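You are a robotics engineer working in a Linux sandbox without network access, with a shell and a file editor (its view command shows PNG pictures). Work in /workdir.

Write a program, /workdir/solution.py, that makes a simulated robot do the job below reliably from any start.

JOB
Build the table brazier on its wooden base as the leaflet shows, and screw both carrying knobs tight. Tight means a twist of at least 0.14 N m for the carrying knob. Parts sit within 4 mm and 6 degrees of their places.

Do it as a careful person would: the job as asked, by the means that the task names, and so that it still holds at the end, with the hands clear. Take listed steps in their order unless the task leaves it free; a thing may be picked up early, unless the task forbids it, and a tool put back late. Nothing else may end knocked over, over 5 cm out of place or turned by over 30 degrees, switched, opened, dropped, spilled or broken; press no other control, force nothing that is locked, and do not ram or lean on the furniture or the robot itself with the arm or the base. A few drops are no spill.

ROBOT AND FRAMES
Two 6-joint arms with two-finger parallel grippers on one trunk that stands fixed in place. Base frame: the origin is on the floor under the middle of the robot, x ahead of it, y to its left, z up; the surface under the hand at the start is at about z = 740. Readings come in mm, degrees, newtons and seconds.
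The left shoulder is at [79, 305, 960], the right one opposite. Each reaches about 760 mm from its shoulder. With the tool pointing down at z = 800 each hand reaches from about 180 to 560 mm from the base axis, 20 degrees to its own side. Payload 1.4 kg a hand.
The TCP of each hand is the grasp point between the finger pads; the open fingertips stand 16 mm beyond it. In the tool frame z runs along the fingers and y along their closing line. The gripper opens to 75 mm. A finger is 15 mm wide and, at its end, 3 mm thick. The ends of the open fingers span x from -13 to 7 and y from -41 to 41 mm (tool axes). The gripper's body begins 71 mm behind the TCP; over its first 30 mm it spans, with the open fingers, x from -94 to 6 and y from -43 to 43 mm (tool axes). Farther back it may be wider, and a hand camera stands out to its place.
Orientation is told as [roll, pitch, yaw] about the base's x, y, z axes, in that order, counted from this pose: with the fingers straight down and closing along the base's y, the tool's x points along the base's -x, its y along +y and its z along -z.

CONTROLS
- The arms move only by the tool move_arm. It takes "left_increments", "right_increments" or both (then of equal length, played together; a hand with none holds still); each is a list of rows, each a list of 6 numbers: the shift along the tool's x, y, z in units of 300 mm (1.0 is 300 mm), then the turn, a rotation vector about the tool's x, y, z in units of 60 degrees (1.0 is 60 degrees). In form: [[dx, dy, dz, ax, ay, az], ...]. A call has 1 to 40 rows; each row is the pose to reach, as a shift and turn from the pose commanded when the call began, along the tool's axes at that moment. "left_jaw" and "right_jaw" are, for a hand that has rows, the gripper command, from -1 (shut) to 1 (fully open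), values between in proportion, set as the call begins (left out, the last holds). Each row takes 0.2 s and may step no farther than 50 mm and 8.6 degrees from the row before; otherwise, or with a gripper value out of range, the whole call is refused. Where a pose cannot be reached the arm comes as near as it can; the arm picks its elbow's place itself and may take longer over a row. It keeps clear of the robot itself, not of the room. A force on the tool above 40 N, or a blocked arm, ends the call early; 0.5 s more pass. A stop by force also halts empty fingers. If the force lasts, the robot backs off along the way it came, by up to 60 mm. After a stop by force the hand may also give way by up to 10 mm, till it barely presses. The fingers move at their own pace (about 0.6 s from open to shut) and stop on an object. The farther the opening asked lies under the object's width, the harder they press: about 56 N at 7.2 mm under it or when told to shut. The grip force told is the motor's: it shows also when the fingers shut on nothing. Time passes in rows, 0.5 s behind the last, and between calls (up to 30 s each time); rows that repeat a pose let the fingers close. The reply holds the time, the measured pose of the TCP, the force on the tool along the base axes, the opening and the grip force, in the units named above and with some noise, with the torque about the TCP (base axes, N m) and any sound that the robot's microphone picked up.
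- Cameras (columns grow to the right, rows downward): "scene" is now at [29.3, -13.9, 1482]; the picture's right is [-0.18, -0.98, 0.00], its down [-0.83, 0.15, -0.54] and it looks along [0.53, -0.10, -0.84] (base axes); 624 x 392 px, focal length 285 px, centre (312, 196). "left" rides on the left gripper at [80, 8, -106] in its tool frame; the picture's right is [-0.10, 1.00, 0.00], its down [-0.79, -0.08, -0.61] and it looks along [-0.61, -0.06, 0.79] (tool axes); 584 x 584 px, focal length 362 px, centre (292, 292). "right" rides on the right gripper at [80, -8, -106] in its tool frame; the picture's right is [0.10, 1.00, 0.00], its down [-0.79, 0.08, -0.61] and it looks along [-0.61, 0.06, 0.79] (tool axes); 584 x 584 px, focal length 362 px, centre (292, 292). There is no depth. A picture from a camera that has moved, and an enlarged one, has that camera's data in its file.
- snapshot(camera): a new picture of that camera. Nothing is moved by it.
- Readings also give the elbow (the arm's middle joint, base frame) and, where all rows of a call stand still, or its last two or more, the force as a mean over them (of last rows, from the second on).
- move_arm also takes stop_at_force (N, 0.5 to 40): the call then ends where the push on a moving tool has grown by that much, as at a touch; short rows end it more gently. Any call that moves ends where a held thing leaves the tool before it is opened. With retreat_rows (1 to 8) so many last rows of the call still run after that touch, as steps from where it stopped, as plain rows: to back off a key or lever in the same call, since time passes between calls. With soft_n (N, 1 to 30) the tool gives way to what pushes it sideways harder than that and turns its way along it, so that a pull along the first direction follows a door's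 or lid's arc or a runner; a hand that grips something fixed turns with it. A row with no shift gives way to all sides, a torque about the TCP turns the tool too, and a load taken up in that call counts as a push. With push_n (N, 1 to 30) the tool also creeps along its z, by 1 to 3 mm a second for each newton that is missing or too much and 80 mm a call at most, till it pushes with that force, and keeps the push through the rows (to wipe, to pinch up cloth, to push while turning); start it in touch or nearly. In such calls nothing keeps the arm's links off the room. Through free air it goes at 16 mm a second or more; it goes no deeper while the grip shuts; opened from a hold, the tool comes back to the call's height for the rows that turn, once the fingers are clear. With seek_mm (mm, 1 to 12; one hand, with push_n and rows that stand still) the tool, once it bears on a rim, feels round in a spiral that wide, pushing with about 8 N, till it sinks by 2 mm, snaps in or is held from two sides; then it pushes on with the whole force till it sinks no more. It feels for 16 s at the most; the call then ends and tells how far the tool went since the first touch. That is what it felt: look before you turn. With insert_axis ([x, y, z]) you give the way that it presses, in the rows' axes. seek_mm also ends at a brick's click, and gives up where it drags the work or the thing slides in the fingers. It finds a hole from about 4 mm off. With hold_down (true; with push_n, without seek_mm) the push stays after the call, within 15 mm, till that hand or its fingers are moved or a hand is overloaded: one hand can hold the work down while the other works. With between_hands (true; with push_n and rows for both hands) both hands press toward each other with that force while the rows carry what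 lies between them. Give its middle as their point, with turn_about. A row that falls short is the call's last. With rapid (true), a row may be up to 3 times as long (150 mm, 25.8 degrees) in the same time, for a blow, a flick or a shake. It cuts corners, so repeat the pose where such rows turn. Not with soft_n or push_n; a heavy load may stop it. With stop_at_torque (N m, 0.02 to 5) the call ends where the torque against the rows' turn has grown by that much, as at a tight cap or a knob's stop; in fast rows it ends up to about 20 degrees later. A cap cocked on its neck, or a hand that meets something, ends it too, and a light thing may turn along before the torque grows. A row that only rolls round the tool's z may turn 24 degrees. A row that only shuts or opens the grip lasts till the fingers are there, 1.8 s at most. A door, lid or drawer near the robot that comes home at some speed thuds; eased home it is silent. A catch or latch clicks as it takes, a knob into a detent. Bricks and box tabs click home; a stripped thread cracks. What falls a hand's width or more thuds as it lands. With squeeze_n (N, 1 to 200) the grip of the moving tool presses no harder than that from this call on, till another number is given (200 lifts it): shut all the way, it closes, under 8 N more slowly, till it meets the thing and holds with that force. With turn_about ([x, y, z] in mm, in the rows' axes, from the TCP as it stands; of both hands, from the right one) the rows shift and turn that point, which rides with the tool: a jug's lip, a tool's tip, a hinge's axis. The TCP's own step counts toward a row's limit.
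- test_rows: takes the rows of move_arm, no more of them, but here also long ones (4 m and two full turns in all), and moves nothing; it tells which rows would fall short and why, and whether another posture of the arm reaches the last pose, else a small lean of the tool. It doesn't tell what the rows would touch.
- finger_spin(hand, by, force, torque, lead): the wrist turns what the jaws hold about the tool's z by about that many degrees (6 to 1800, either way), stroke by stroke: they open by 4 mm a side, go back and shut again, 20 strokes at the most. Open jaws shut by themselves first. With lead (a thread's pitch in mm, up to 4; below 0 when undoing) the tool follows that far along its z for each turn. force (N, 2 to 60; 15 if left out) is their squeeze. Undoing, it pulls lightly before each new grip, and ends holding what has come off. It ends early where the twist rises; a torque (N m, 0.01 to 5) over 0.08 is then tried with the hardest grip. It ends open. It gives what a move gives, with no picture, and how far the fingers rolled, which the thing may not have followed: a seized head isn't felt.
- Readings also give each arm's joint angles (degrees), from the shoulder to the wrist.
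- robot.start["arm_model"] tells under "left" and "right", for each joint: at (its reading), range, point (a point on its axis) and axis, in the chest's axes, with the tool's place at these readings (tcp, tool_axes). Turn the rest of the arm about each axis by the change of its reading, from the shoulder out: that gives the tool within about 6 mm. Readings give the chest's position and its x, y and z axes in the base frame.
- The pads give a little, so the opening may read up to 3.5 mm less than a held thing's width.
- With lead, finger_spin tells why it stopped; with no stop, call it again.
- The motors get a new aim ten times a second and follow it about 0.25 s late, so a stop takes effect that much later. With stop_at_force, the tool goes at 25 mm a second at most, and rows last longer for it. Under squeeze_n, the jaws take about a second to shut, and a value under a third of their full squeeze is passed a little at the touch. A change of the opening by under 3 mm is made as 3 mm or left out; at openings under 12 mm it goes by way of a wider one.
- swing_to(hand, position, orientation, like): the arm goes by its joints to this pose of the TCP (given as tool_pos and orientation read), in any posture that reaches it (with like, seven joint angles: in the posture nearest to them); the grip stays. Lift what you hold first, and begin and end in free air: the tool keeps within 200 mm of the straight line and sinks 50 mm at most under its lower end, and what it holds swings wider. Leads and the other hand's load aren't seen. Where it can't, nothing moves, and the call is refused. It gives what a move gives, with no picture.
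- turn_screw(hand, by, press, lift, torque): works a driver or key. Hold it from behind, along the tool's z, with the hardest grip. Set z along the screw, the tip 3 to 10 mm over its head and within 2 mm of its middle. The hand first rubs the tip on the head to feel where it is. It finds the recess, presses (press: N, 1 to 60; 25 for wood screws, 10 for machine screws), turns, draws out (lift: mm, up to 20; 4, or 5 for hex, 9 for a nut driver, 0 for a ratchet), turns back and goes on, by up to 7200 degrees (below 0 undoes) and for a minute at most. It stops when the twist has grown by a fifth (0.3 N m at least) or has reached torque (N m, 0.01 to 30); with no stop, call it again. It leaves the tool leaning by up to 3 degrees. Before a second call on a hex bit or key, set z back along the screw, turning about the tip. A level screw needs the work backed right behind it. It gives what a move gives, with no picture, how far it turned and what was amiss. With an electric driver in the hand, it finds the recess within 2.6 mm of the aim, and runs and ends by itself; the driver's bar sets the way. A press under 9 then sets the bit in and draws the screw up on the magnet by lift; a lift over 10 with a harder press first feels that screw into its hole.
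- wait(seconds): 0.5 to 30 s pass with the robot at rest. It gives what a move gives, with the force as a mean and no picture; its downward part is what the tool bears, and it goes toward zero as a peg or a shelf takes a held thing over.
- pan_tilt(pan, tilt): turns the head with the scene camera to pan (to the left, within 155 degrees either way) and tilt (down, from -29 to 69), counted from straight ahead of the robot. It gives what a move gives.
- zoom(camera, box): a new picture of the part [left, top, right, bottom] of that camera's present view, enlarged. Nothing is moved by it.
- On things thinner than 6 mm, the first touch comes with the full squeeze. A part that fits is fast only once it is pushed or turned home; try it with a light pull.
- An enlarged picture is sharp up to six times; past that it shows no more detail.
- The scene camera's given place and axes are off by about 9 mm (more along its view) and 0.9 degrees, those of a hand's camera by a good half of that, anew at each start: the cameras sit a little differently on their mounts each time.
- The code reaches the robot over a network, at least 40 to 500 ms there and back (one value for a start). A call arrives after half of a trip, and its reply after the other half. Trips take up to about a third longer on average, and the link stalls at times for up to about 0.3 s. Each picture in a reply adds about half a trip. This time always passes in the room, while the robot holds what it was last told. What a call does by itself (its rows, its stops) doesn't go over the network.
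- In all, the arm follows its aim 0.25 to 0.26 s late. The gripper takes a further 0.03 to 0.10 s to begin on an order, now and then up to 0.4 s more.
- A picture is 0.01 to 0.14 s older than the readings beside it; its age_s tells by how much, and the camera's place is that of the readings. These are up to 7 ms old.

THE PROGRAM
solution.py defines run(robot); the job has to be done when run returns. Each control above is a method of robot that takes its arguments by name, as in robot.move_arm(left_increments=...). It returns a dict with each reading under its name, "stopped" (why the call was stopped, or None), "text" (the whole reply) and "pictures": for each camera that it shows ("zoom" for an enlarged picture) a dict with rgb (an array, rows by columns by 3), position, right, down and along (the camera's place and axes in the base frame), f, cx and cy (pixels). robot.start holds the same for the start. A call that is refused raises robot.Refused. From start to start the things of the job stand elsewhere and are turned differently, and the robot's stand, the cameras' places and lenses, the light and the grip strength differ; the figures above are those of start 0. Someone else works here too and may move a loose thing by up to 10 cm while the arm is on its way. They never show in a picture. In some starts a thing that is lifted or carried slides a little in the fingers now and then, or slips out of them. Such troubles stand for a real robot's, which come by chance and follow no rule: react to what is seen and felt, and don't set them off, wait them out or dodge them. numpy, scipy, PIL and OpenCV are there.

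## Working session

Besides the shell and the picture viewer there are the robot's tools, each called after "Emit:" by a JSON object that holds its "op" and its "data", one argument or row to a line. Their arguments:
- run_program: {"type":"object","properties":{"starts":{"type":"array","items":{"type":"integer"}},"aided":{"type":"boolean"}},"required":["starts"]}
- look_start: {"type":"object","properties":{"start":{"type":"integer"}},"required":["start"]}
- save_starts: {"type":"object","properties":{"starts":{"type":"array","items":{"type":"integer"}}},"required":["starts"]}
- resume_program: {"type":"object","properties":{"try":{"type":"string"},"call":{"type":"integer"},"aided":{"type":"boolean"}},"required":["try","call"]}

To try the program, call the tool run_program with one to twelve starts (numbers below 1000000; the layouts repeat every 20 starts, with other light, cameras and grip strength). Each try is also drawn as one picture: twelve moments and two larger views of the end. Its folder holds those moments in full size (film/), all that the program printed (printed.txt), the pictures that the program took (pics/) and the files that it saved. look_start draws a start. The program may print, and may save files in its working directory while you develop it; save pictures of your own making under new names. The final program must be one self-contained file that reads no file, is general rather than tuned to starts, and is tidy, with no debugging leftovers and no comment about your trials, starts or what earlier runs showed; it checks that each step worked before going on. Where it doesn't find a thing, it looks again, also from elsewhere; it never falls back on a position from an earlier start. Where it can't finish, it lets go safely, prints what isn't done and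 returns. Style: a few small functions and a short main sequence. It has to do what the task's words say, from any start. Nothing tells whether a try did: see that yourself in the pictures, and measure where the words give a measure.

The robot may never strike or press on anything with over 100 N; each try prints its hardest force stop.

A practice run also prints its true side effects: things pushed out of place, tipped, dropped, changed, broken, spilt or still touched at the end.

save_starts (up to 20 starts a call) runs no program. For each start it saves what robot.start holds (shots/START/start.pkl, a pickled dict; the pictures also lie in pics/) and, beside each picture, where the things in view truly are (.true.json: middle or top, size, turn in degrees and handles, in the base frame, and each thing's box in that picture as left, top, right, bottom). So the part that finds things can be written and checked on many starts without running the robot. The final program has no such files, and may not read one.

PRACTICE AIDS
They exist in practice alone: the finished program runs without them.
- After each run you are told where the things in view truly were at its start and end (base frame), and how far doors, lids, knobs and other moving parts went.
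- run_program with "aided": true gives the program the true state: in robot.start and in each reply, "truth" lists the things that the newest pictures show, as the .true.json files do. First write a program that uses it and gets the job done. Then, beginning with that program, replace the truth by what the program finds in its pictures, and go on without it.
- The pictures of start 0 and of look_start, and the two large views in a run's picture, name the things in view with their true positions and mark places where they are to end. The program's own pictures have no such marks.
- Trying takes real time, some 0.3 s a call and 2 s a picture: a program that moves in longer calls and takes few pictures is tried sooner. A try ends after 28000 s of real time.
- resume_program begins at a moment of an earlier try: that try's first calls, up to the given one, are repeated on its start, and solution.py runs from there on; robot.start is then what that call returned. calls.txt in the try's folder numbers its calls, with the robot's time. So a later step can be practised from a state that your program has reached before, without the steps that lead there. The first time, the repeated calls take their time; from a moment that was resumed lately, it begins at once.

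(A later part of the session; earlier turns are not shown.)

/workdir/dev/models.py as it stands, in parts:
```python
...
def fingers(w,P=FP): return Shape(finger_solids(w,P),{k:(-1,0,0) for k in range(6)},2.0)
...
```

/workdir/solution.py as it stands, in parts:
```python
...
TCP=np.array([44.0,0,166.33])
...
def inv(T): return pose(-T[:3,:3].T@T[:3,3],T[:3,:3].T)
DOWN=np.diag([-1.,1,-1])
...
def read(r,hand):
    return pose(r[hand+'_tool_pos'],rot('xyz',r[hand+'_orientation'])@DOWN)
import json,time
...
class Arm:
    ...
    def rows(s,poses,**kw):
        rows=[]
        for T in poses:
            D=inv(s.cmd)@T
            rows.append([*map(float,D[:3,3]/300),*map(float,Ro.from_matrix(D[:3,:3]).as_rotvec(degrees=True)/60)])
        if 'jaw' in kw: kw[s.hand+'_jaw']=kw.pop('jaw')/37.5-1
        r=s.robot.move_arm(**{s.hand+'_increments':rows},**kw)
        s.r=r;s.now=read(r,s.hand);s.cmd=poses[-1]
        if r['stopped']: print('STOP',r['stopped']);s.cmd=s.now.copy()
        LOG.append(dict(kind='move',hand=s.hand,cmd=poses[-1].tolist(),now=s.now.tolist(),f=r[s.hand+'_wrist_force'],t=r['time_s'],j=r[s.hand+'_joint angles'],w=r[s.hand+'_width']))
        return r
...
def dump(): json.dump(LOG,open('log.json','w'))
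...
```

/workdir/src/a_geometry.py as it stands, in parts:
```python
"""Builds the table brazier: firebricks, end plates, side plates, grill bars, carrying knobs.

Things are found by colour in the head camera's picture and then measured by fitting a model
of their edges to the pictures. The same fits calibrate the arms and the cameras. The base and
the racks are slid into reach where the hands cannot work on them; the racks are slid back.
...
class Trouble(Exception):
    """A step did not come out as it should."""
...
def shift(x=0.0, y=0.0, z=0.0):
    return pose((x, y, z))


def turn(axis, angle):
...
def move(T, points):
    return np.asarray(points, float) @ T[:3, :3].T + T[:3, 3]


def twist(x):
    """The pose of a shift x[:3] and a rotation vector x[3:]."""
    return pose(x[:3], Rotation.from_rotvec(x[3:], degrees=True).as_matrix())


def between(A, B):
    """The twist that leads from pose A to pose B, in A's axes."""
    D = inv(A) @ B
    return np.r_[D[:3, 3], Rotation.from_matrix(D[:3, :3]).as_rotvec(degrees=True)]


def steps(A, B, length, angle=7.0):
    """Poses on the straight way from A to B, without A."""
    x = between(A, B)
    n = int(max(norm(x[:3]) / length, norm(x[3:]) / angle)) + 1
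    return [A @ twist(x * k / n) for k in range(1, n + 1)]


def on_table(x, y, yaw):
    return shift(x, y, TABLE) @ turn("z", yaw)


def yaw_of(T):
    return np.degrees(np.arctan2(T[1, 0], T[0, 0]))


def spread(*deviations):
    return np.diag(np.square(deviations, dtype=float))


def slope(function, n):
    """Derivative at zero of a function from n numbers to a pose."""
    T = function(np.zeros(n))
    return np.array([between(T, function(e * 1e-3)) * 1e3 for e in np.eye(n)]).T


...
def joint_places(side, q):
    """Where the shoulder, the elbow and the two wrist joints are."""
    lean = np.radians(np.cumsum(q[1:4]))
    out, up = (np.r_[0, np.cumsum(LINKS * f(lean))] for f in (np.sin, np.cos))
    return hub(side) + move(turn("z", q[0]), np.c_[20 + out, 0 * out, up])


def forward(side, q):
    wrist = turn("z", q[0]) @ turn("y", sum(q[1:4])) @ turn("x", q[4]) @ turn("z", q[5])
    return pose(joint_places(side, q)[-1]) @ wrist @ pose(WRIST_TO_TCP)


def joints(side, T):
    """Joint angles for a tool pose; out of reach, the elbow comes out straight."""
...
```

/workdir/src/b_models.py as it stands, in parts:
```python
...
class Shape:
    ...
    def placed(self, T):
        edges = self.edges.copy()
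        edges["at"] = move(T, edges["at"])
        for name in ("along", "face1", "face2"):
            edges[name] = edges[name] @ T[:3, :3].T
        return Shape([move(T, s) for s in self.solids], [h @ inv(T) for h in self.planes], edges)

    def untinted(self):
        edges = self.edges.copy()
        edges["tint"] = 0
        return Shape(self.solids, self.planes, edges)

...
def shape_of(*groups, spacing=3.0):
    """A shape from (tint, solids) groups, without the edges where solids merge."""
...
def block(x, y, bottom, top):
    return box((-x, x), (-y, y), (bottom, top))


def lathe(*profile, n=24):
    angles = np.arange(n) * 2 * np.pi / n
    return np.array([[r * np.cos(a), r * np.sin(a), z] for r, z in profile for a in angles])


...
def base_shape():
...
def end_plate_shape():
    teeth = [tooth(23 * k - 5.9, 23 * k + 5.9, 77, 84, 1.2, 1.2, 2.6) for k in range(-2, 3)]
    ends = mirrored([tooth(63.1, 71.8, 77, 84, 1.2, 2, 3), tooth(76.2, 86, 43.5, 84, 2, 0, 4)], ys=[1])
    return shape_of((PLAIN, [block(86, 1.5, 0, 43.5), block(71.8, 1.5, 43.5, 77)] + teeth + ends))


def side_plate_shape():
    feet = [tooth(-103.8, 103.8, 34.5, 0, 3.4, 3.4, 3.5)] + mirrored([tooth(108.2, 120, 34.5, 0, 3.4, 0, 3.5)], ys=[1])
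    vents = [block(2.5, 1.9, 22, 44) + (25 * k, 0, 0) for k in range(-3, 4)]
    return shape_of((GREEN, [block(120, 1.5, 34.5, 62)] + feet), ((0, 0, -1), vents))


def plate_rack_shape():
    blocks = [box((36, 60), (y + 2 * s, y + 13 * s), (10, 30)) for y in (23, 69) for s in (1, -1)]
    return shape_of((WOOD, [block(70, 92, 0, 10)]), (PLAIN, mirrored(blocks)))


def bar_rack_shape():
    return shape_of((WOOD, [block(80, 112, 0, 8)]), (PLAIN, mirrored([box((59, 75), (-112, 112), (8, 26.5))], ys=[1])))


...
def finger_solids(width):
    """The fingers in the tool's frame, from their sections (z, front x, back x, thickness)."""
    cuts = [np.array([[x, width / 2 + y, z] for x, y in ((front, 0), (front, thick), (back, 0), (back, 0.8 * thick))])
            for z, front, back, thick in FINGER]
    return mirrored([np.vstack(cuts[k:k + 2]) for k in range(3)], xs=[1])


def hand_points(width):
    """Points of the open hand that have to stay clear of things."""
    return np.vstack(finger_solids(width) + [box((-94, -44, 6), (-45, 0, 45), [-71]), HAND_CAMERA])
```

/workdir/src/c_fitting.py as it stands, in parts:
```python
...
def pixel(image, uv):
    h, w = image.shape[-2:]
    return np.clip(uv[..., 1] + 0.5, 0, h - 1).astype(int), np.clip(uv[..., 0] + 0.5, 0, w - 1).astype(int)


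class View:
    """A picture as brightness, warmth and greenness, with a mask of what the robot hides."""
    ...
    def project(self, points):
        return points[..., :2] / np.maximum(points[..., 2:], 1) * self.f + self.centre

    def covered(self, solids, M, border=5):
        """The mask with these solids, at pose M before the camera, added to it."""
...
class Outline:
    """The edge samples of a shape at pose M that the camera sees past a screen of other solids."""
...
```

```bash
cd /workdir/src; cat > d_world.py <<'E'
# ---------------------------------------------------------------- what is known of the things

FOUND = 0.36


class Body:
    """A thing on the table (no holder), in or on another thing, or in a hand."""

    def __init__(self, name, shape, size, bottom=0.0):
        self.name, self.shape, self.holder, self.rel, self.slot = name, shape, None, np.eye(4), None
        self.half, self.middle = np.array(size) / 2, np.array([0, 0, bottom + size[2] / 2])
        grid = [np.linspace(-h, h, int(h / 12) + 2) for h in self.half[:2]]
        self.points = box(*grid, (-self.half[2], self.half[2])) + self.middle

    def gap(self, T, points):
        """Distance of the points from this body's box, if it stood at T."""
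        return (np.abs(move(inv(T), points) - self.middle) - self.half).max(-1)


class World:
    """The things, and a Kalman filter over their places, the joints' offsets and the head camera's error."""

    def __init__(self, robot):
        self.robot, self.bodies = robot, []
        self.x = np.zeros(18)
        self.cov = spread(*[1.5, 1.5, 1.5, 2, 1.5, 2.5] * 2, 6, 6, 9, 0.6, 0.6, 0.6)
        self.arms = {side: Arm(self, side) for side in (1, -1)}
        self.overview = self.base = self.table = None

    def add(self, body):
        body.slot = np.arange(3) + len(self.x)
        self.x, self.cov = np.r_[self.x, 0, 0, 0], np.pad(self.cov, (0, 3))
        self.bodies.append(body)
        return body

    def put(self, body, T, doubt=5.0):
        """Notes that the body stands on the table near T."""
        body.holder, self.x[body.slot] = None, (T[0, 3], T[1, 3], yaw_of(T))
        self.cov[body.slot] = self.cov[:, body.slot] = 0
        self.cov[body.slot, body.slot] = np.square([doubt, doubt, doubt / 2])
        body.rel = np.eye(4)

    def pose(self, body, x=None):
        if body.holder is None:
            return on_table(*(self.x if x is None else x)[body.slot]) @ body.rel
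        return (body.holder.pose if isinstance(body.holder, Arm) else self.pose(body.holder)) @ body.rel

    def contents(self, holder):
        return [body for body in self.bodies if body.holder is holder]

    def model(self, body, without=None):
        return sum((part.shape.placed(part.rel) for part in self.contents(body) if part is not without), body.shape)

    def gap(self, points, without=()):
        """Distance of the points from everything that is not in a hand."""
        others = [body for body in self.bodies if body not in without and not isinstance(body.holder, Arm)]
        return np.min([body.gap(self.pose(body), points) for body in others], 0)

    def camera(self, view, x=None):
        x, arm = self.x if x is None else x, view.arm
        if not arm:
            return view.told @ twist(x[12:18])
        return forward(arm.side, joints(arm.side, view.told @ arm.told_mount) + x[arm.slot]) @ inv(arm.mount)

    def head_view(self, reply):
        view = View(*reply["pictures"].values())
        for arm in self.arms.values():
            view.mask = view.covered(arm.solids(), inv(self.camera(view)))
        return view

    def look_over(self):
        self.overview = self.head_view(self.robot.snapshot(camera="scene"))
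        return self.overview

    def zoom(self, T, radius):
        """An enlarged picture from the head of what lies round T."""
        centre = (inv(self.camera(self.overview)) @ T)[:3, 3]
        size = np.array(self.overview.mask.shape[::-1])
        half = size / 2 * np.clip(self.overview.f * radius / centre[2] / (0.36 * size[0]), 1 / 6, 1)
        middle = np.clip(self.overview.project(centre), half, size - half)
        return self.head_view(self.robot.zoom(camera="scene", box=[round(v) for v in np.r_[middle - half, middle + half]]))

    def measure(self, view, body, doubt=1.0, without=None):
        """Fits a body on the table to the picture; gives its pose as seen from there."""
        used = np.r_[view.arm.slot if view.arm else 12 + np.arange(6), body.slot]

        def expected(dx):
            x = self.x.copy()
            x[used] += dx
            return inv(self.camera(view, x)) @ self.pose(body, x)

        before = self.cov.copy()
        before[body.slot, body.slot] += np.square([doubt, doubt, doubt / 3])
        M, H = expected(np.zeros(9)), slope(expected, 9)
        cov = H @ before[np.ix_(used, used)] @ H.T + spread(0.3, 0.3, 0.5, 0.1, 0.1, 0.1)
        if view.arm:
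            tool = view.arm.mount
            play = slope(lambda d: tool @ twist(d) @ inv(tool) @ M, 6)
            cov += play @ spread(1.2, 1.2, 1.2, 0.4, 0.4, 0.4) @ play.T * (4 if view.arm.load else 1)
        mask = view.covered(without.shape.solids, M @ without.rel) if without else view.mask
        fitted, left, share = fit(view, self.model(body, without), M, cov, mask)
        if share < FOUND:
            raise Trouble(f"the {body.name} is not where it was expected")
        gain = before[:, used] @ H.T @ np.linalg.inv(cov)
        self.x, self.cov = self.x + gain @ between(M, fitted), before - gain @ (cov - left) @ gain.T
        return self.camera(view) @ fitted

    def locate(self, view, part, doubt=1.0):
        """The pose of a part on the table, in a rack or on the base, as seen from this view."""
        if part.holder is None:
            return self.measure(view, part, doubt)
        T = self.measure(view, part.holder, doubt)
        screen = self.model(part.holder, without=part).placed(inv(part.rel))
        camera = self.camera(view)
        M, _, share = fit(view, part.shape, inv(camera) @ T @ part.rel, spread(*part.play), view.mask, screen)
        if share < FOUND:
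            raise Trouble(f"a {part.name} is not on the {part.holder.name}")
        part.rel = inv(T) @ camera @ M
        return camera @ M


# ---------------------------------------------------------------- an arm

class Arm:
    """Moves the hand to true poses: joint offsets come from the filter, sag from the readings."""

    def __init__(self, world, side):
        self.world, self.side, self.name = world, side, "left" if side > 0 else "right"
        self.slot = np.arange(6) + (0 if side > 0 else 6)
        self.note(world.robot.start)
        self.command, self.bias, self.opening = self.told, np.zeros(6), 75.0
        self.mount = self.told_mount = inv(View(world.robot.start["pictures"][self.name]).told) @ self.told
        self.home = shift(250, 480 * side, 950) @ turn("z", 20 * side) @ DOWN

    @property
    def pose(self):
        return forward(self.side, joints(self.side, self.told) + self.world.x[self.slot])

    @property
    def load(self):
        return next(iter(self.world.contents(self)), None)

    def note(self, reply):
        axes = Rotation.from_euler("xyz", reply[self.name + "_orientation"], degrees=True).as_matrix()
        self.told, self.width = pose(reply[self.name + "_tool_pos"], axes) @ DOWN, reply[self.name + "_width"]
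        if reply.get("stopped"):
            self.command, self.bias = self.told, np.zeros(6)

    def angles(self, T):
        return joints(self.side, T) - self.world.x[self.slot]

    def freedom(self, T):
        """Degrees that the tightest joint has left at this pose."""
        q, true = self.angles(T), joints(self.side, T)
        return min((q - JOINT_LOW).min(), (JOINT_HIGH - q).min(), true[2] - JOINT_LOW[2] + 2)

    def drawn_in(self, T):
        """The pose, drawn toward the shoulder as far as is needed to reach it."""
        inward = (hub(self.side) - T[:3, 3]) * (1, 1, 0)
        options = (pose(inward / norm(inward) * d) @ T for d in range(0, 200, 4))
        return next((option for option in options if self.freedom(option) >= 0), T)

    def solids(self):
        places, ball = joint_places(self.side, joints(self.side, self.pose)), block(50, 50, -50, 50)
        hand = finger_solids(self.width) + [block(50, 75, -170, -60) - (44, 0, 0), np.r_[HAND_CAMERA, [(0, 0, -130)]]]
        return [np.r_[a + ball, b + ball] for a, b in zip(places, places[1:])] + [move(self.pose, s) for s in hand]

    def rows(self, poses):
        aims = [forward(self.side, self.angles(T)) @ twist(self.bias) for T in poses]
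        rows = [(between(self.command, aim) / (300, 300, 300, 60, 60, 60)).tolist() for aim in aims]
        self.command = aims[-1]
        return {self.name + "_increments": rows}

    def aim(self):
        """The true pose that the present command stands for."""
        return forward(self.side, joints(self.side, self.command @ inv(twist(self.bias))) + self.world.x[self.slot])

    def follow(self, poses, **options):
        for k in range(0, len(poses), 40):
            reply = self.world.robot.move_arm(**self.rows(poses[k:k + 40]), **options)
            self.note(reply)
            if reply["stopped"]:
                raise Trouble(f"the {self.name} arm stopped: {reply['stopped']}")

    def line(self, T, step=15.0):
        self.follow(steps(self.aim(), T, step) + [T])

    def settle(self, T, tolerance=1.0, points=((0, 0, 0),), step=15.0):
        """Goes to T and corrects until these points of the tool are there."""
        self.line(T, step)
        for _ in range(8):
            error = (move(self.pose, points) - move(T, points)) * (1, 1, 0.5)
            if norm(error, axis=1).max() < tolerance:
                break
            self.bias = np.clip(self.bias + 0.7 * between(self.pose, T), *np.outer((-1, 1), (20, 20, 20, 5, 5, 5)))
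            self.follow([T])

    def jaws(self, opening):
        self.opening = opening
        self.follow([self.aim()] * 4, **{self.name + "_jaw": opening / 37.5 - 1})

    def travel(self, T):
        """Rises as far as things on the way demand, crosses over and comes down to T."""
        start, T = self.aim(), self.drawn_in(T)
        q0, q1 = joints(self.side, start), joints(self.side, T)
        n = int(max(np.abs(q1 - q0).sum() / 7, norm(T[:3, 3] - start[:3, 3]) / 22)) + 1
        way = [forward(self.side, q0 + (q1 - q0) * k / n) for k in range(n + 1)]
        points = hand_points(self.width)
        if self.load:
            points = np.r_[points, move(self.load.rel, self.load.points)]
        height = min(start[2, 3], T[2, 3])
        while True:
            raised = [shift(z=max(0, height - W[2, 3])) @ W for W in way]
            swept = np.vstack([move(W, points) for W in raised])
            if min(self.world.gap(swept).min(), swept[:, 2].min() - TABLE) > 16:
                break
            height += 8
        corners = [start] + [self.drawn_in(W) for W in raised] + [T]
        self.follow([W for A, B in zip(corners, corners[1:]) for W in steps(A, B, 30, 7.5)] + [T])

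    def go_home(self):
        if norm(between(self.aim(), self.home)) > 40:
            self.travel(self.home)

    def look(self):
        view = View(*self.world.robot.snapshot(camera=self.name)["pictures"].values(), self)
        self.told = view.told @ self.told_mount
        view.mask = view.covered(finger_solids(self.width) + [GRIPPER_BODY], self.mount)
        return view

    def find_camera(self):
        """Measures where the hand's camera sits from the outline of the fingers."""
        cov = spread(5, 5, 6, 0.35, 0.35, 0.35)
        for opening in (75, 45, 20, 60):
            self.jaws(opening)
            view = View(*self.world.robot.snapshot(camera=self.name)["pictures"].values(), self)
            mask = view.covered([GRIPPER_BODY], self.mount, 10)
            M, left, share = fit(view, shape_of((DARK, finger_solids(self.width)), spacing=2), self.mount, cov, mask)
            if share > FOUND:
                self.mount, cov = M, left + spread(0.3, 0.3, 0.3, 0.01, 0.01, 0.01)


E
cat > e_search.py <<'E'
# ---------------------------------------------------------------- searching the table

CELL = 3.0
MAP_X, MAP_Y = np.arange(100, 820, CELL), np.arange(-750, 750, CELL)


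def from_above(world, height):
    """The head's picture laid flat on a level over the table: log brightness, warmth and greenness
    against the table's own colour."""
    view = world.overview
    points = box(MAP_X, MAP_Y, [TABLE + height]).reshape(len(MAP_X), len(MAP_Y), 3)
    uv = np.float32(view.project(move(inv(world.camera(view)), points)))
    tone = cv2.remap(view.tone, uv, None, cv2.INTER_LINEAR, borderMode=cv2.BORDER_REPLICATE)
    tone[..., 0] = np.log(tone[..., 0])
    return np.moveaxis(tone - np.median(tone[60:180, 100:400], axis=(0, 1)), 2, 0)


def ramp(values, zero, one):
    return np.clip((values - zero) / (one - zero), 0, 1)


def spots(score, inside, around, yaws):
    """Poses, best first, where the score is high in the rectangles `inside` and low in the rest of `around`."""
    reach = int(norm(around) / CELL) + 1
    grid = box(*[np.arange(-reach, reach + 1) * CELL] * 2, [0]).reshape(2 * reach + 1, -1, 3)
    matches = []
    for yaw in yaws:
        x, y = np.abs(move(turn("z", -yaw), grid)).transpose(2, 0, 1)[:2]
        high = np.any([(x0 <= x) & (x <= x1) & (y <= y1) for x0, x1, y1 in inside], 0)
        low = (x <= around[0]) & (y <= around[1]) & ~high
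        matches.append(cv2.filter2D(np.float32(score), -1, np.float32(high / high.sum() - low / low.sum())))
    best, which = np.max(matches, 0), np.argmax(matches, 0)
    found = []
    while best.max() > 0.2 and len(found) < 8:
        i, j = np.unravel_index(best.argmax(), best.shape)
        found.append(on_table(MAP_X[i], MAP_Y[j], yaws[which[i, j]]))
        cv2.circle(best, (int(j), int(i)), int(1.3 * min(around) / CELL), 0, -1)
    return found


def candidates(world, body):
    """Poses at which the colours suggest this kind of thing."""
    light, warm, green = from_above(world, {"carrying knob": 28, "plate rack": 45}.get(body.name, 22))
    across = range(-180, 0, 4)
    if body.name == "base":
        return spots(ramp(warm, 0.1, 0.6), [(120, 175, 96)], (195, 116), across)
    if body.name == "bar rack":
        return spots(ramp(warm, 0.05, 0.4), [(0, 80, 112)], (110, 135), across)
    if body.name == "plate rack":
        plates = spots(ramp(green, 0.08, 0.25), [(0, 120, 35)], (150, 70), across)
        return [T @ turn("z", flip) @ shift(y=-46) for T in plates for flip in (0, 180)]
    if body.name == "firebrick":
        return spots(ramp(warm, 0.05, 0.3) * ramp(green, -0.04, 0), [(0, 48, 27)], (60, 39), range(-180, 0, 6))
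    return spots(ramp(warm, 0.05, 0.25) * ramp(light, 0.3, -0.1), [(0, 15, 15)], (30, 30), [0])


def find(world, body, known):
    """Searches the head's picture for a thing, clear of the known ones, and checks it in an enlargement."""
    for T in candidates(world, body):
        centre = move(T, [(0, 0, 10)])
        if any(other.gap(world.pose(other), centre)[0] < 8 for other in known):
            continue
        world.put(body, T, doubt=18 if body.name == "plate rack" else 7)
        try:
            return world.measure(world.zoom(T, body.half.max() + 30), body)
        except Trouble:
            continue
    raise Trouble(f"no {body.name} is to be seen")


def table_edges(world):
    """Front, right and left edge of the table: the first long lines beyond the things on it."""
    tone = from_above(world, 0)
    points = np.vstack([move(world.pose(body), body.points) for body in world.bodies])
    (i0, i1), (j0, j1) = (np.searchsorted(axis, (v.min(), v.max())) for axis, v in zip((MAP_X, MAP_Y), points.T))
    along_x, along_y = (norm(np.roll(tone, 2, axis) - np.roll(tone, -2, axis), axis=0) for axis in (1, 2))
    front = np.flatnonzero(np.median(along_x[:i0, j0:j1], axis=1) > 0.12)
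    sides = np.flatnonzero(np.median(along_y[i0:i1], axis=0) > 0.1)
    return (MAP_X[max(front, default=i0)], MAP_Y[max(sides[sides < j0], default=j0)],
            MAP_Y[min(sides[sides > j1], default=j1)])


E
cat > f_steps.py <<'E'
# ---------------------------------------------------------------- the parts and their places

HALF_TURNS = [np.eye(4), turn("z", 180)]


class Part(Body):
    """grip: height of the TCP in the part; rise: how far it must rise to leave its place on the base."""

    def __init__(self, name, shape, size, grip, rise, side, turns=HALF_TURNS, bottom=0.0):
        super().__init__(name, shape, size, bottom)
        self.grip, self.rise, self.side, self.turns = grip, rise, side, turns
        self.play, self.place = (3, 1.5, 1, 1.5, 0.7, 0.7), None

    def grasp(self, tilt):
        """The tool's pose in the part's frame."""
        return shift(z=self.grip) @ DOWN @ turn("y", tilt)


def make_things(world):
    brick = shape_of((YELLOW, [block(48.5, 27, 0, 22)]))
    bar = shape_of((PLAIN, [lathe((5, -120), (5, 120), n=16)[:, [2, 0, 1]]]))
    knob = shape_of((BROWN, [lathe((11, 0), (8.4, 19.4)), lathe((14, 19.4), (16, 21), (16, 33), (12, 37))]), spacing=1.5)
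    rolls = [T @ turn("x", roll) for T in HALF_TURNS for roll in range(-40, 41, 5)]
    world.base = world.add(Body("base", base_shape(), (350, 192, 30)))
    plate_rack = world.add(Body("plate rack", plate_rack_shape(), (140, 184, 30)))
    bar_rack = world.add(Body("bar rack", bar_rack_shape(), (160, 224, 27)))
    bricks = [Part("firebrick", brick, (97, 54, 22), 24, 22, side) for side in (1, 1, -1, -1)]
    plates = ([Part("end plate", end_plate_shape(), (172, 3, 84), 76, 22, 1) for _ in range(2)]
              + [Part("side plate", side_plate_shape(), (240, 3, 62), 56, 75, 1) for _ in range(2)])
    bars = [Part("grill bar", bar, (240, 10, 10), 3, 12, -1, rolls, bottom=-5) for _ in range(6)]
    knobs = [Part("carrying knob", knob, (32, 32, 37), 36, 16, side, [turn("z", a) for a in range(0, 360, 15)])
             for side in (1, -1)]
    for k, plate in enumerate(plates):
        plate.holder, plate.rel = plate_rack, shift(0, 46 * k - 69, 10)
    for k, part in enumerate(bars):
        part.holder, part.rel = bar_rack, shift(0, 40 * k - 100, 27)
    places = ([shift(u, v, 24) for u in (-50.5, 50.5) for v in (35, -35)]
              + [shift(u, 0, 24) @ turn("z", 90) for u in (106, -106)] + [shift(0, v, 33) for v in (74, -74)]
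              + [shift(0, 57.5 - 23 * k, 106) for k in range(6)] + [shift(u, 0, 22) for u in (-150, 150)])
    for part, place in zip(bricks + plates + bars + knobs, places):
        world.add(part).place = place


def parts_of(world, *names):
    return [body for body in world.bodies if isinstance(body, Part) and (not names or body.name in names)]


def survey(world):
    """Clears the head's view, finds everything and shares the loose parts between the hands."""
    world.look_over()
    known = []
    for body in world.contents(None):
        find(world, body, known)
        known += [body] + world.contents(body)
    for name in ("firebrick", "carrying knob"):
        parts = parts_of(world, name)
        slots = sorted((part.slot for part in parts), key=lambda slot: -world.x[slot[1]])
        for part, slot in zip(parts, slots):
            part.slot = slot
    world.table = table_edges(world)


def calibrate(world, arm):
    """Looks at the base from a few sides, which tells the filter the joints' offsets."""
    target = move(world.pose(world.base), (-60 * arm.side, 0, 25))
    for yaw, tilt in ((25, 15), (70, 0), (-10, 25), (45, 0)):
        axes = turn("z", -yaw * arm.side) @ DOWN @ turn("y", -tilt)
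        arm.travel(pose(target) @ axes @ shift(60, 0, -140))
        world.measure(arm.look(), world.base)
    arm.go_home()


# ---------------------------------------------------------------- taking and setting down

def ease(world, arm, part, T, tilt, rise, opening):
    """How well the hand can hold the part at T and `rise` above it: joint freedom and room round it."""
    tool = T @ part.grasp(tilt)
    score = min(arm.freedom(tool), arm.freedom(shift(z=rise) @ tool), 8)
    if score > 0:
        points = move(tool, hand_points(opening))
        score = min(score, world.gap(points, without=[part, part.holder, world.base]).min() - 2)
    return score - 0.1 * np.degrees(np.arccos(min(1, T[2, 2])))


def best_turn(world, arm, part, T, tilt, rise, opening, turns):
    return max(((ease(world, arm, part, T @ S, tilt, rise, opening), S) for S in turns), key=lambda pair: pair[0])


def opening_for(part):
    return min(75, 2 * part.half[1] + (12 if part.name == "grill bar" else 22))


def plan_grip(world, arm, part, goal=None, rise=25):
    """The tilt of the hand and the turns of the part that suit both its pose and the goal, if any do."""
    plans = []
    for tilt in (0, -8, -16, -24, 8, 16) if part.name != "carrying knob" else (0,):
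        score, here = best_turn(world, arm, part, world.pose(part), tilt, 24, opening_for(part), part.turns)
        there = None
        if goal is not None and score > -4:
            turns = [S for S in part.turns if S[2, 2] > 0.99]
            later, there = best_turn(world, arm, part, goal, tilt, rise, 2 * part.half[1] + 8, turns)
            score = min(score, later) + 0.2 * max(score, later)
        plans.append((score - 0.1 * abs(tilt), tilt, here, there))
    score, *plan = max(plans, key=lambda plan: plan[0])
    return plan if score > -4 else None


def pick(world, arm, part, tilt, here):
    """Looks twice on the way down, grips the part and lifts it."""
    grasp = here @ part.grasp(tilt)
    for other in world.arms.values():
        if other is not arm:
            other.go_home()
    arm.jaws(75)
    arm.travel(shift(z=65) @ world.pose(part) @ grasp)
    T = world.locate(arm.look(), part, doubt=6)
    arm.line(arm.drawn_in(shift(z=part.middle[2] + part.half[2] - part.grip + 28) @ T @ grasp))
    T = world.locate(arm.look(), part)
    arm.jaws(opening_for(part))
    arm.settle(arm.drawn_in(shift(z=24) @ T @ grasp), 2)
    arm.settle(T @ grasp, 1.3, step=8)
    arm.jaws(0)
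    if not -4.5 < arm.width - 2 * part.half[1] < 2.5 or arm.width < 0.8:
        raise Trouble(f"the {part.name} was not gripped")
    off = between(arm.pose, T @ grasp) * (1, 0, 1, 0, 1, 0)
    part.holder, part.rel = arm, twist(off) @ inv(part.grasp(tilt))
    arm.settle(arm.drawn_in(shift(z=30) @ arm.pose), 3, step=6)


def check_grip(arm, view):
    """Measures how the part lies between the fingers and masks it in the view."""
    part = arm.load
    if not -4.5 < arm.width - 2 * part.half[1] < 2.5:
        raise Trouble(f"the {part.name} has left the fingers")
    shape = part.shape.untinted().placed(part.rel)
    M, _, share = fit(view, shape, arm.mount, spread(2, 0.4, 2, 0.3, 1.5, 0.3), view.mask)
    if share > FOUND:
        part.rel = inv(arm.mount) @ M @ part.rel
    view.mask = view.covered(part.shape.solids, arm.mount @ part.rel)
    return view


def let_go(world, arm, holder):
    """Hands the part's weight over, opens the fingers a little and draws them up."""
    part = arm.load
    arm.bias = np.zeros(6)
    arm.line(arm.pose)
    T = arm.pose @ part.rel
    arm.jaws(2 * part.half[1] + 8)
    if holder:
        part.holder, part.rel = holder, inv(world.pose(holder)) @ T
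    else:
        world.put(part, T, doubt=3)
    arm.line(arm.drawn_in(shift(z=32) @ arm.aim()), 8)


def set_down(world, arm, spot):
    part = arm.load
    arm.travel(shift(z=25) @ spot @ inv(part.rel))
    check_grip(arm, arm.look())
    arm.settle(shift(z=8) @ spot @ inv(part.rel), 2)
    arm.line(shift(z=-4) @ spot @ inv(part.rel), 4)
    let_go(world, arm, None)
    world.measure(arm.look(), part)


# ---------------------------------------------------------------- bringing things into reach

def free_spots(world, part, near, reserved):
    """Places on the table with room round them, those near a point first."""
    front, right, left = world.table
    grid = box(np.arange(front + 25, 560, 10), np.arange(right + 90, left - 90, 10), [TABLE])
    options = []
    for yaw in (0, 90):
        points = grid[:, None] + move(turn("z", yaw), part.points)
        room = np.min([world.gap(points, without=[part])] + [body.gap(T, points) for body, T in reserved], 0).min(1)
        cost = norm(grid[:, :2] - near, axis=1) - 6 * np.minimum(room, 40)
        fits = (room > 14) & (points[..., 0].min(1) > front + 8)
        options += [(c, on_table(x, y, yaw)) for c, (x, y, _) in zip(cost[fits], grid[fits])]
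    return [T for _, T in sorted(options, key=lambda option: option[0])]


def in_the_way(world, part, reserved):
    points = move(world.pose(part), part.points)
    return any(body.gap(T, points).min() < 12 for body, T in reserved)


def move_aside(world, part, reserved):
    """Moves a loose part out of the reserved room and into reach of the hand that is to fit it."""
    own, other = world.arms[part.side], world.arms[-part.side]
    for _ in range(3):
        reached = plan_grip(world, own, part)
        if reached and not in_the_way(world, part, reserved):
            return
        arm = own if reached else other
        wanted = free_spots(world, part, (330, 380 * part.side), reserved) if reached else free_spots(world, part, (300, 0), [])
        spot, plan = next(((T, plan) for T in wanted[:300:3] if (plan := plan_grip(world, arm, part, T))), (None, None))
        if not plan:
            break
        pick(world, arm, part, *plan[:2])
        set_down(world, arm, spot @ plan[2])
    raise Trouble(f"there is no room for a {part.name}")


def sweep(world, body, goal):
    """The room that a thing and its contents pass through when it slides to the goal."""
    way = [world.pose(body)] + steps(world.pose(body), goal, 20)
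    return [(body, T) for T in way] + [(part, T @ part.rel) for T in way for part in world.contents(body)]


def way_is_clear(world, body, goal):
    """Whether the slide keeps on the table and away from the base and the racks."""
    skip = [b for b in world.bodies if body in (b, b.holder) or isinstance(b, Part) and b.holder is None]
    gaps = [world.gap(move(T, b.points), skip).min() for b, T in sweep(world, body, goal)]
    now = min(world.gap(move(world.pose(b), b.points), skip).min() for b in [body] + world.contents(body))
    return min(gaps) > min(12, now - 1) and move(goal, body.points)[:, 0].min() > world.table[0] - 10


def handle(world, arm, body, goal):
    """Where on the base or a rack the hand can grip it for this slide, and how wide the grip is."""
    points, width = {"base": ([(-106 * arm.side, -33, 48)], 12), "bar rack": ([(-67, -108, 30), (67, -108, 30)], 16),
                     "plate rack": ([(-48, -77, 32), (48, -77, 32)], 24)}[body.name]
    options = []
    for point, tilt in product(points, (10, 20, 28, 34, 40)):
        grasp = pose(point) @ turn("z", 90) @ DOWN @ turn("y", -tilt)
        tools = [T @ grasp for T in (world.pose(body), goal, shift(z=25) @ world.pose(body))]
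        room = world.gap(move(tools[0], hand_points(width + 24)), [body]).min()
        options.append((min(*map(arm.freedom, tools), room, 8) - 0.05 * tilt, grasp))
    score, grasp = max(options, key=lambda option: option[0])
    return (grasp, width) if score > -2.5 else None


def slide(world, body, goal, arms):
    """Grips the base or a rack with those hands that reach it and slides it to the goal."""
    grips = {arm: grip for arm in arms if (grip := handle(world, arm, body, goal))}
    if not grips:
        raise Trouble(f"the {body.name} is out of reach")
    for arm in world.arms.values():
        if arm not in grips:
            arm.go_home()
    for arm, (grasp, width) in grips.items():
        arm.jaws(width + 30)
        arm.travel(shift(z=50) @ world.pose(body) @ grasp)
        T = world.measure(arm.look(), body, doubt=6)
        arm.settle(arm.drawn_in(shift(z=25) @ T @ grasp), 2)
        arm.settle(T @ grasp, 1.5, step=8)
        arm.jaws(0)
        if abs(arm.width - width + 1) > 4:
            raise Trouble(f"the {body.name} was not gripped")
    aim = now = world.pose(body)
    grasps = {arm: inv(now) @ arm.pose for arm in grips}
    for _ in range(4):
        way = steps(aim, aim @ twist(between(now, goal)), 9, 2)[:40]
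        aim = way[-1]
        reply = world.robot.move_arm(**{k: v for arm in grips for k, v in arm.rows([T @ grasps[arm] for T in way]).items()})
        for arm in grips:
            arm.note(reply)
        seen = np.mean([between(goal, arm.pose @ inv(grasps[arm])) for arm in grips], 0)
        now = goal @ twist(seen * (1, 1, 0, 0, 0, 1))
        if reply["stopped"] or norm(seen[:2]) < 5:
            break
    world.put(body, now, doubt=6)
    for arm in grips:
        arm.bias = np.zeros(6)
        arm.line(arm.pose)
    for arm, (grasp, width) in grips.items():
        arm.jaws(width + 24)
        arm.line(arm.drawn_in(shift(z=50) @ arm.aim()))
        world.measure(arm.look(), body)


def bring_base(world):
    """Slides the base to where both hands can work on all of it."""
    base = world.base
    options = [(abs(x - 385) + abs(y - 30) + 3 * abs(yaw + 90), on_table(x, y, yaw))
               for x, y, yaw in product(range(385, 440, 10), range(-20, 90, 10), (-96, -90, -84))]
    goal = next((T for _, T in sorted(options, key=lambda option: option[0]) if way_is_clear(world, base, T)), None)
    if goal is None:
        raise Trouble("there is no room to bring the base into reach")
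    reserved = sweep(world, base, goal)
    for part in sorted(world.contents(None)[3:], key=lambda part: (part.name != "firebrick", -abs(world.pose(part)[1, 3]))):
        move_aside(world, part, reserved)
    for _ in range(3):
        slide(world, base, goal, world.arms.values())
        if norm(between(world.pose(base), goal) * (1, 1, 0, 0, 0, 3)) < 14:
            return
    raise Trouble("the base did not slide into reach")


def bring_rack(world, arm, part):
    """Slides the part's rack nearer, by no more than its last part needs."""
    rack, start = part.holder, world.pose(part.holder)
    last = world.contents(rack)[-1]
    options = [(norm((dx, dy, 2 * yaw)), shift(-dx, dy) @ start @ turn("z", yaw))
               for dx, dy, yaw in product(range(10, 200, 10), range(-60, 61, 20), (-10, 0, 10))]
    for _, goal in sorted(options, key=lambda option: option[0]):
        T = shift(x=10) @ goal @ last.rel
        if best_turn(world, arm, last, T, 0, 24, 0, last.turns)[0] > -3 and way_is_clear(world, rack, goal):
            reserved = sweep(world, rack, goal)
            for loose in world.contents(None)[3:]:
                if in_the_way(world, loose, reserved):
                    move_aside(world, loose, reserved)
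            return slide(world, rack, goal, [arm])
    raise Trouble(f"there is no room to bring the {rack.name} into reach")


# ---------------------------------------------------------------- fitting the parts

def lower(arm, seat, top):
    """Lowers the part from `top` above its seat, stirring it where it catches; gives the height left."""
    part = arm.load
    for height in np.linspace(top, -3, int(top / 8) + 2)[1:]:
        arm.line(seat @ shift(z=height) @ inv(part.rel), 3)
        for radius in (1.5, 3, 4.5, 0):
            left = between(seat, arm.pose @ part.rel)[2]
            if left < max(height, -2) + 4:
                break
            if not radius:
                return left
            circle = [turn("z", a) @ shift(radius) @ turn("z", -a + radius / 3 * np.sin(np.radians(2 * a)))
                      for a in range(0, 720, 45)] + [np.eye(4)]
            arm.follow([seat @ S @ shift(z=height) @ inv(part.rel) for S in circle])
    return left


def insert(world, arm, place):
    """Lines the held part up over its place by sight and lowers it in."""
    part = arm.load
    arm.travel(world.pose(world.base) @ place @ shift(z=part.rise + 18) @ inv(part.rel))
    for _ in range(4):
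        for height in (part.rise + 10, part.rise + 4):
            view = check_grip(arm, arm.look())
            seat = world.measure(view, world.base) @ place
            corners = move(part.rel, block(*part.half[:2], 0, 0))
            arm.settle(seat @ shift(z=height) @ inv(part.rel), 1.1, corners)
        if lower(arm, seat, height) < 2:
            return
        arm.settle(seat @ shift(z=part.rise + 12) @ inv(part.rel), 3, step=6)
    raise Trouble(f"a {part.name} does not go into its place")


def mount(world, part):
    arm = world.arms[part.side]
    goal = world.pose(world.base) @ part.place
    if part.holder and not plan_grip(world, arm, part):
        bring_rack(world, arm, part)
    plan = plan_grip(world, arm, part, goal, part.rise + 10)
    if not plan:
        raise Trouble(f"a {part.name} is out of reach")
    pick(world, arm, part, *plan[:2])
    insert(world, arm, part.place @ plan[2])
    let_go(world, arm, world.base)
    part.rel = part.place @ plan[2]
    arm.jaws(75)
    world.locate(arm.look(), part)


def prepare(robot):
    world = World(robot)
    robot.pan_tilt(pan=0, tilt=56)
    for arm in world.arms.values():
        arm.line(shift(z=20) @ arm.aim())
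        arm.line(arm.home, 30)
        arm.find_camera()
    make_things(world)
    survey(world)
    for arm in world.arms.values():
        calibrate(world, arm)
    return world


def run(robot):
    world = prepare(robot)
    bring_base(world)
    for part in parts_of(world)[:14]:
        mount(world, part)
    for arm in world.arms.values():
        arm.go_home()
E
cat > hooks.py <<'E'


# ================= development hooks (not part of the final program)
import pickle, time, traceback, functools
from PIL import Image
np.set_printoptions(precision=1, suppress=True, linewidth=200)
_LOG = open("log.txt", "w"); _S = dict(calls=0, t=0, pic=0, world=None, fit=0, truth={})
def log(*a): print(f"[{_S['calls']} {_S['t']:.0f}]", *a, file=_LOG, flush=True)
class _Robot:
    def __init__(s, r): s._r = r; s.start = r.start; s.Refused = r.Refused
    def __getattr__(s, k):
        f = getattr(s._r, k)
        def call(**kw):
            r = f(**kw); _S["calls"] += 1; _S["t"] = r.get("time_s", _S["t"]); _S["reply"] = r
            if r.get("stopped"): log("STOP", r["stopped"])
            for l in r["text"].split("\n"):
                if any(w in l for w in ("sound", "heard", "thud", "click", "crack", "short", "slip")): log("TEXT", l[:200])
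            if r.get("truth"): _S["truth"] = r["truth"]
            return r
        return call
_vinit = View.__init__
def _vi(self, picture, arm=None): _vinit(self, picture, arm); self.rgb = picture["rgb"]; self.n = _S["calls"]
View.__init__ = _vi
_fit = fit
def fit(view, shape, M, cov, mask, screen=None):
    t = time.process_time(); r = _fit(view, shape, M, cov, mask, screen); _S["fit"] += 1
    line = Outline(view, shape, r[0], mask, screen)
    im = np.uint8(255 * np.clip(view.rgb / 255 * 1.3, 0, 1) ** .8); im[mask > 0] = im[mask > 0] * (.7, .7, 1)
    for p in Outline(view, shape, M, mask, screen).uv[::3]: im[pixel(mask, p)] = (255, 0, 0)
    for p in line.uv: im[pixel(mask, p)] = (0, 255, 0)
    cv2.putText(im, f"{_S['fit']} {r[2]:.2f}", (4, 16), 0, .6, (255, 255, 0), 1)
    if SAVE: Image.fromarray(im).save(f"f{_S['fit']:03d}.jpg", quality=88)
    log(f"   fit {_S['fit']} n={len(shape.solids)} share {r[2]:.2f} w {line.weight.sum():.0f} d", between(M, r[0]), "sd", np.sqrt(np.diag(r[1])), f"{time.process_time() - t:.1f}s")
    return r
SAVE = True
def _name(a): return a.name if hasattr(a, "name") else (np.r_[a[:3, 3], yaw_of(a)].round() if getattr(a, "shape", 0) == (4, 4) else round(a, 1) if isinstance(a, (int, float)) else "")
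def _wrap(f, after=None):
    @functools.wraps(f)
    def g(*a, **k):
        log(f.__name__, *[_name(x) for x in a])
        try: r = f(*a, **k)
        except Trouble as e: log("  TROUBLE in", f.__name__, e); raise
        if after: log("  ->", f.__name__, *after(r, *a))
        return r
    return g
def _save(tag):
    w = _S["world"]; r, o = w.robot, w.overview; w.robot = None; o.maps = {}
    pickle.dump(w, open(f"state_{_S['calls']}.pkl", "wb")); w.robot = r; log("CHECKPOINT", tag, _S["calls"])
_settle = Arm.settle
def _st(self, T, tolerance=1.0, points=((0, 0, 0),), step=15.0):
    n = _S["calls"]; _settle(self, T, tolerance, points, step)
    log(f"   settle {_S['calls'] - n} err", between(T, self.pose), "bias", self.bias, "q", self.angles(T).round())
Arm.settle = _st
_winit = World.__init__
def _wi(self, robot): _winit(self, robot); _S["world"] = self
World.__init__ = _wi
find = _wrap(find, lambda r, *a: [_name(r)])
survey = _wrap(survey, lambda r, w: [np.array(w.table)])
calibrate = _wrap(calibrate, lambda r, w, a: [w.x[a.slot], np.sqrt(np.diag(w.cov))[a.slot], between(a.told_mount, a.mount)])
pick = _wrap(pick, lambda r, w, a, *_: [a.width, between(DOWN, a.load.rel)])
set_down = _wrap(set_down); slide = _wrap(slide, lambda r, w, b, *a: [_name(w.pose(b))]); bring_rack = _wrap(bring_rack)
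lower = _wrap(lower, lambda r, a, seat, *_: [round(r, 1), between(seat, a.pose @ a.load.rel)])
insert = _wrap(insert)
_mount = _wrap(mount, lambda r, w, p: [min((between(p.place @ S, p.rel) for S in p.turns), key=norm)])
def mount(w, p): _save(p.name); return _mount(w, p)
_run = run
def run(robot):
    try: (RESUME if "RESUME" in globals() else _run)(_Robot(robot))
    except Exception: traceback.print_exc(limit=-3); log(traceback.format_exc())
    log("cpu", time.process_time())
E
cat > build.sh <<'E'
#!/bin/sh
cd /workdir/src; cat [a-g]_*.py "$@" > ../solution.py; python -m py_compile ../solution.py
E
chmod +x build.sh; ./build.sh hooks.py
```

```text
(no output)
```

Emit:
{"op": "run_program", "data": {
  "starts": [33],
  "aided": true
}}

```text
start 33: the program ran to its end; ended at 254 s after 124 calls; force stops 0; side effects: none; picture: runs/010_start33/film.png
truly, at the start (base frame, mm): brazier base middle [540.0, 36.0, 763.0], turned -97.0 degrees; firebrick middle [348.0, 450.0, 751.0], turned 139.0 degrees; firebrick middle [336.0, 105.0, 751.0], turned -103.0 degrees; firebrick middle [310.0, -198.0, 751.0], turned -6.0 degrees; firebrick middle [300.0, -346.0, 751.0], turned -97.0 degrees; notched end plate middle [506.0, 364.0, 792.0], turned -82.0 degrees; side plate middle [597.0, 377.0, 781.0], turned -82.0 degrees; notched end plate middle [551.0, 370.0, 792.0], turned -82.0 degrees; side plate middle [642.0, 383.0, 781.0], turned -82.0 degrees; grill bar middle [418.0, -300.0, 767.0], turned -103.0 degrees; grill bar middle [457.0, -309.0, 767.0], turned -103.0 degrees; grill bar middle [496.0, -318.0, 767.0], turned -103.0 degrees; grill bar middle [535.0, -327.0, 767.0], turned -103.0 degrees; grill bar middle [574.0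, -336.0, 767.0], turned -103.0 degrees; grill bar middle [613.0, -345.0, 767.0], turned -103.0 degrees; carrying knob middle [334.0, 275.0, 758.0], turned 90.0 degrees
truly, at the end (base frame, mm): brazier base middle [397.0, 27.0, 763.0], turned -90.0 degrees; firebrick middle [348.0, 450.0, 751.0], turned 139.0 degrees; firebrick middle [422.0, 315.0, 751.0], turned 90.0 degrees; firebrick middle [310.0, -198.0, 751.0], turned -6.0 degrees; firebrick middle [300.0, -346.0, 751.0], turned -97.0 degrees; notched end plate middle [506.0, 364.0, 792.0], turned -82.0 degrees; side plate middle [597.0, 377.0, 781.0], turned -82.0 degrees; notched end plate middle [551.0, 370.0, 792.0], turned -82.0 degrees; side plate middle [642.0, 383.0, 781.0], turned -82.0 degrees; grill bar middle [418.0, -300.0, 767.0], turned -103.0 degrees; grill bar middle [457.0, -309.0, 767.0], turned -103.0 degrees; grill bar middle [496.0, -318.0, 767.0], turned -103.0 degrees; grill bar middle [535.0, -327.0, 767.0], turned -103.0 degrees; grill bar middle [574.0, -336.0, 767.0], turned -103.0 degrees; grill bar middle [613.0, -345.0, 767.0], turned -103.0 degrees; carrying knob middle [334.0, 275.0, 758.0], turned 90.0 degrees
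Traceback (most recent call last):
  File "solution.py", line 1144, in run
    mount(world, part)
    ~~~~~^^^^^^^^^^^^^
  File "solution.py", line 1211, in mount
    def mount(w, p): _save(p.name); return _mount(w, p)
                     ~~~~~^^^^^^^^
  File "solution.py", line 1194, in _save
    pickle.dump(w, open(f"state_{_S['calls']}.pkl", "wb")); w.robot = r; log("CHECKPOINT", tag, _S["calls"])
    ~~~~~~~~~~~^^^^^^^^^^^^^^^^^^^^^^^^^^^^^^^^^^^^^^^^^^^
_pickle.PicklingError: Can't pickle <class '<run_path>.World'>: import of module '<run_path>' failed
```

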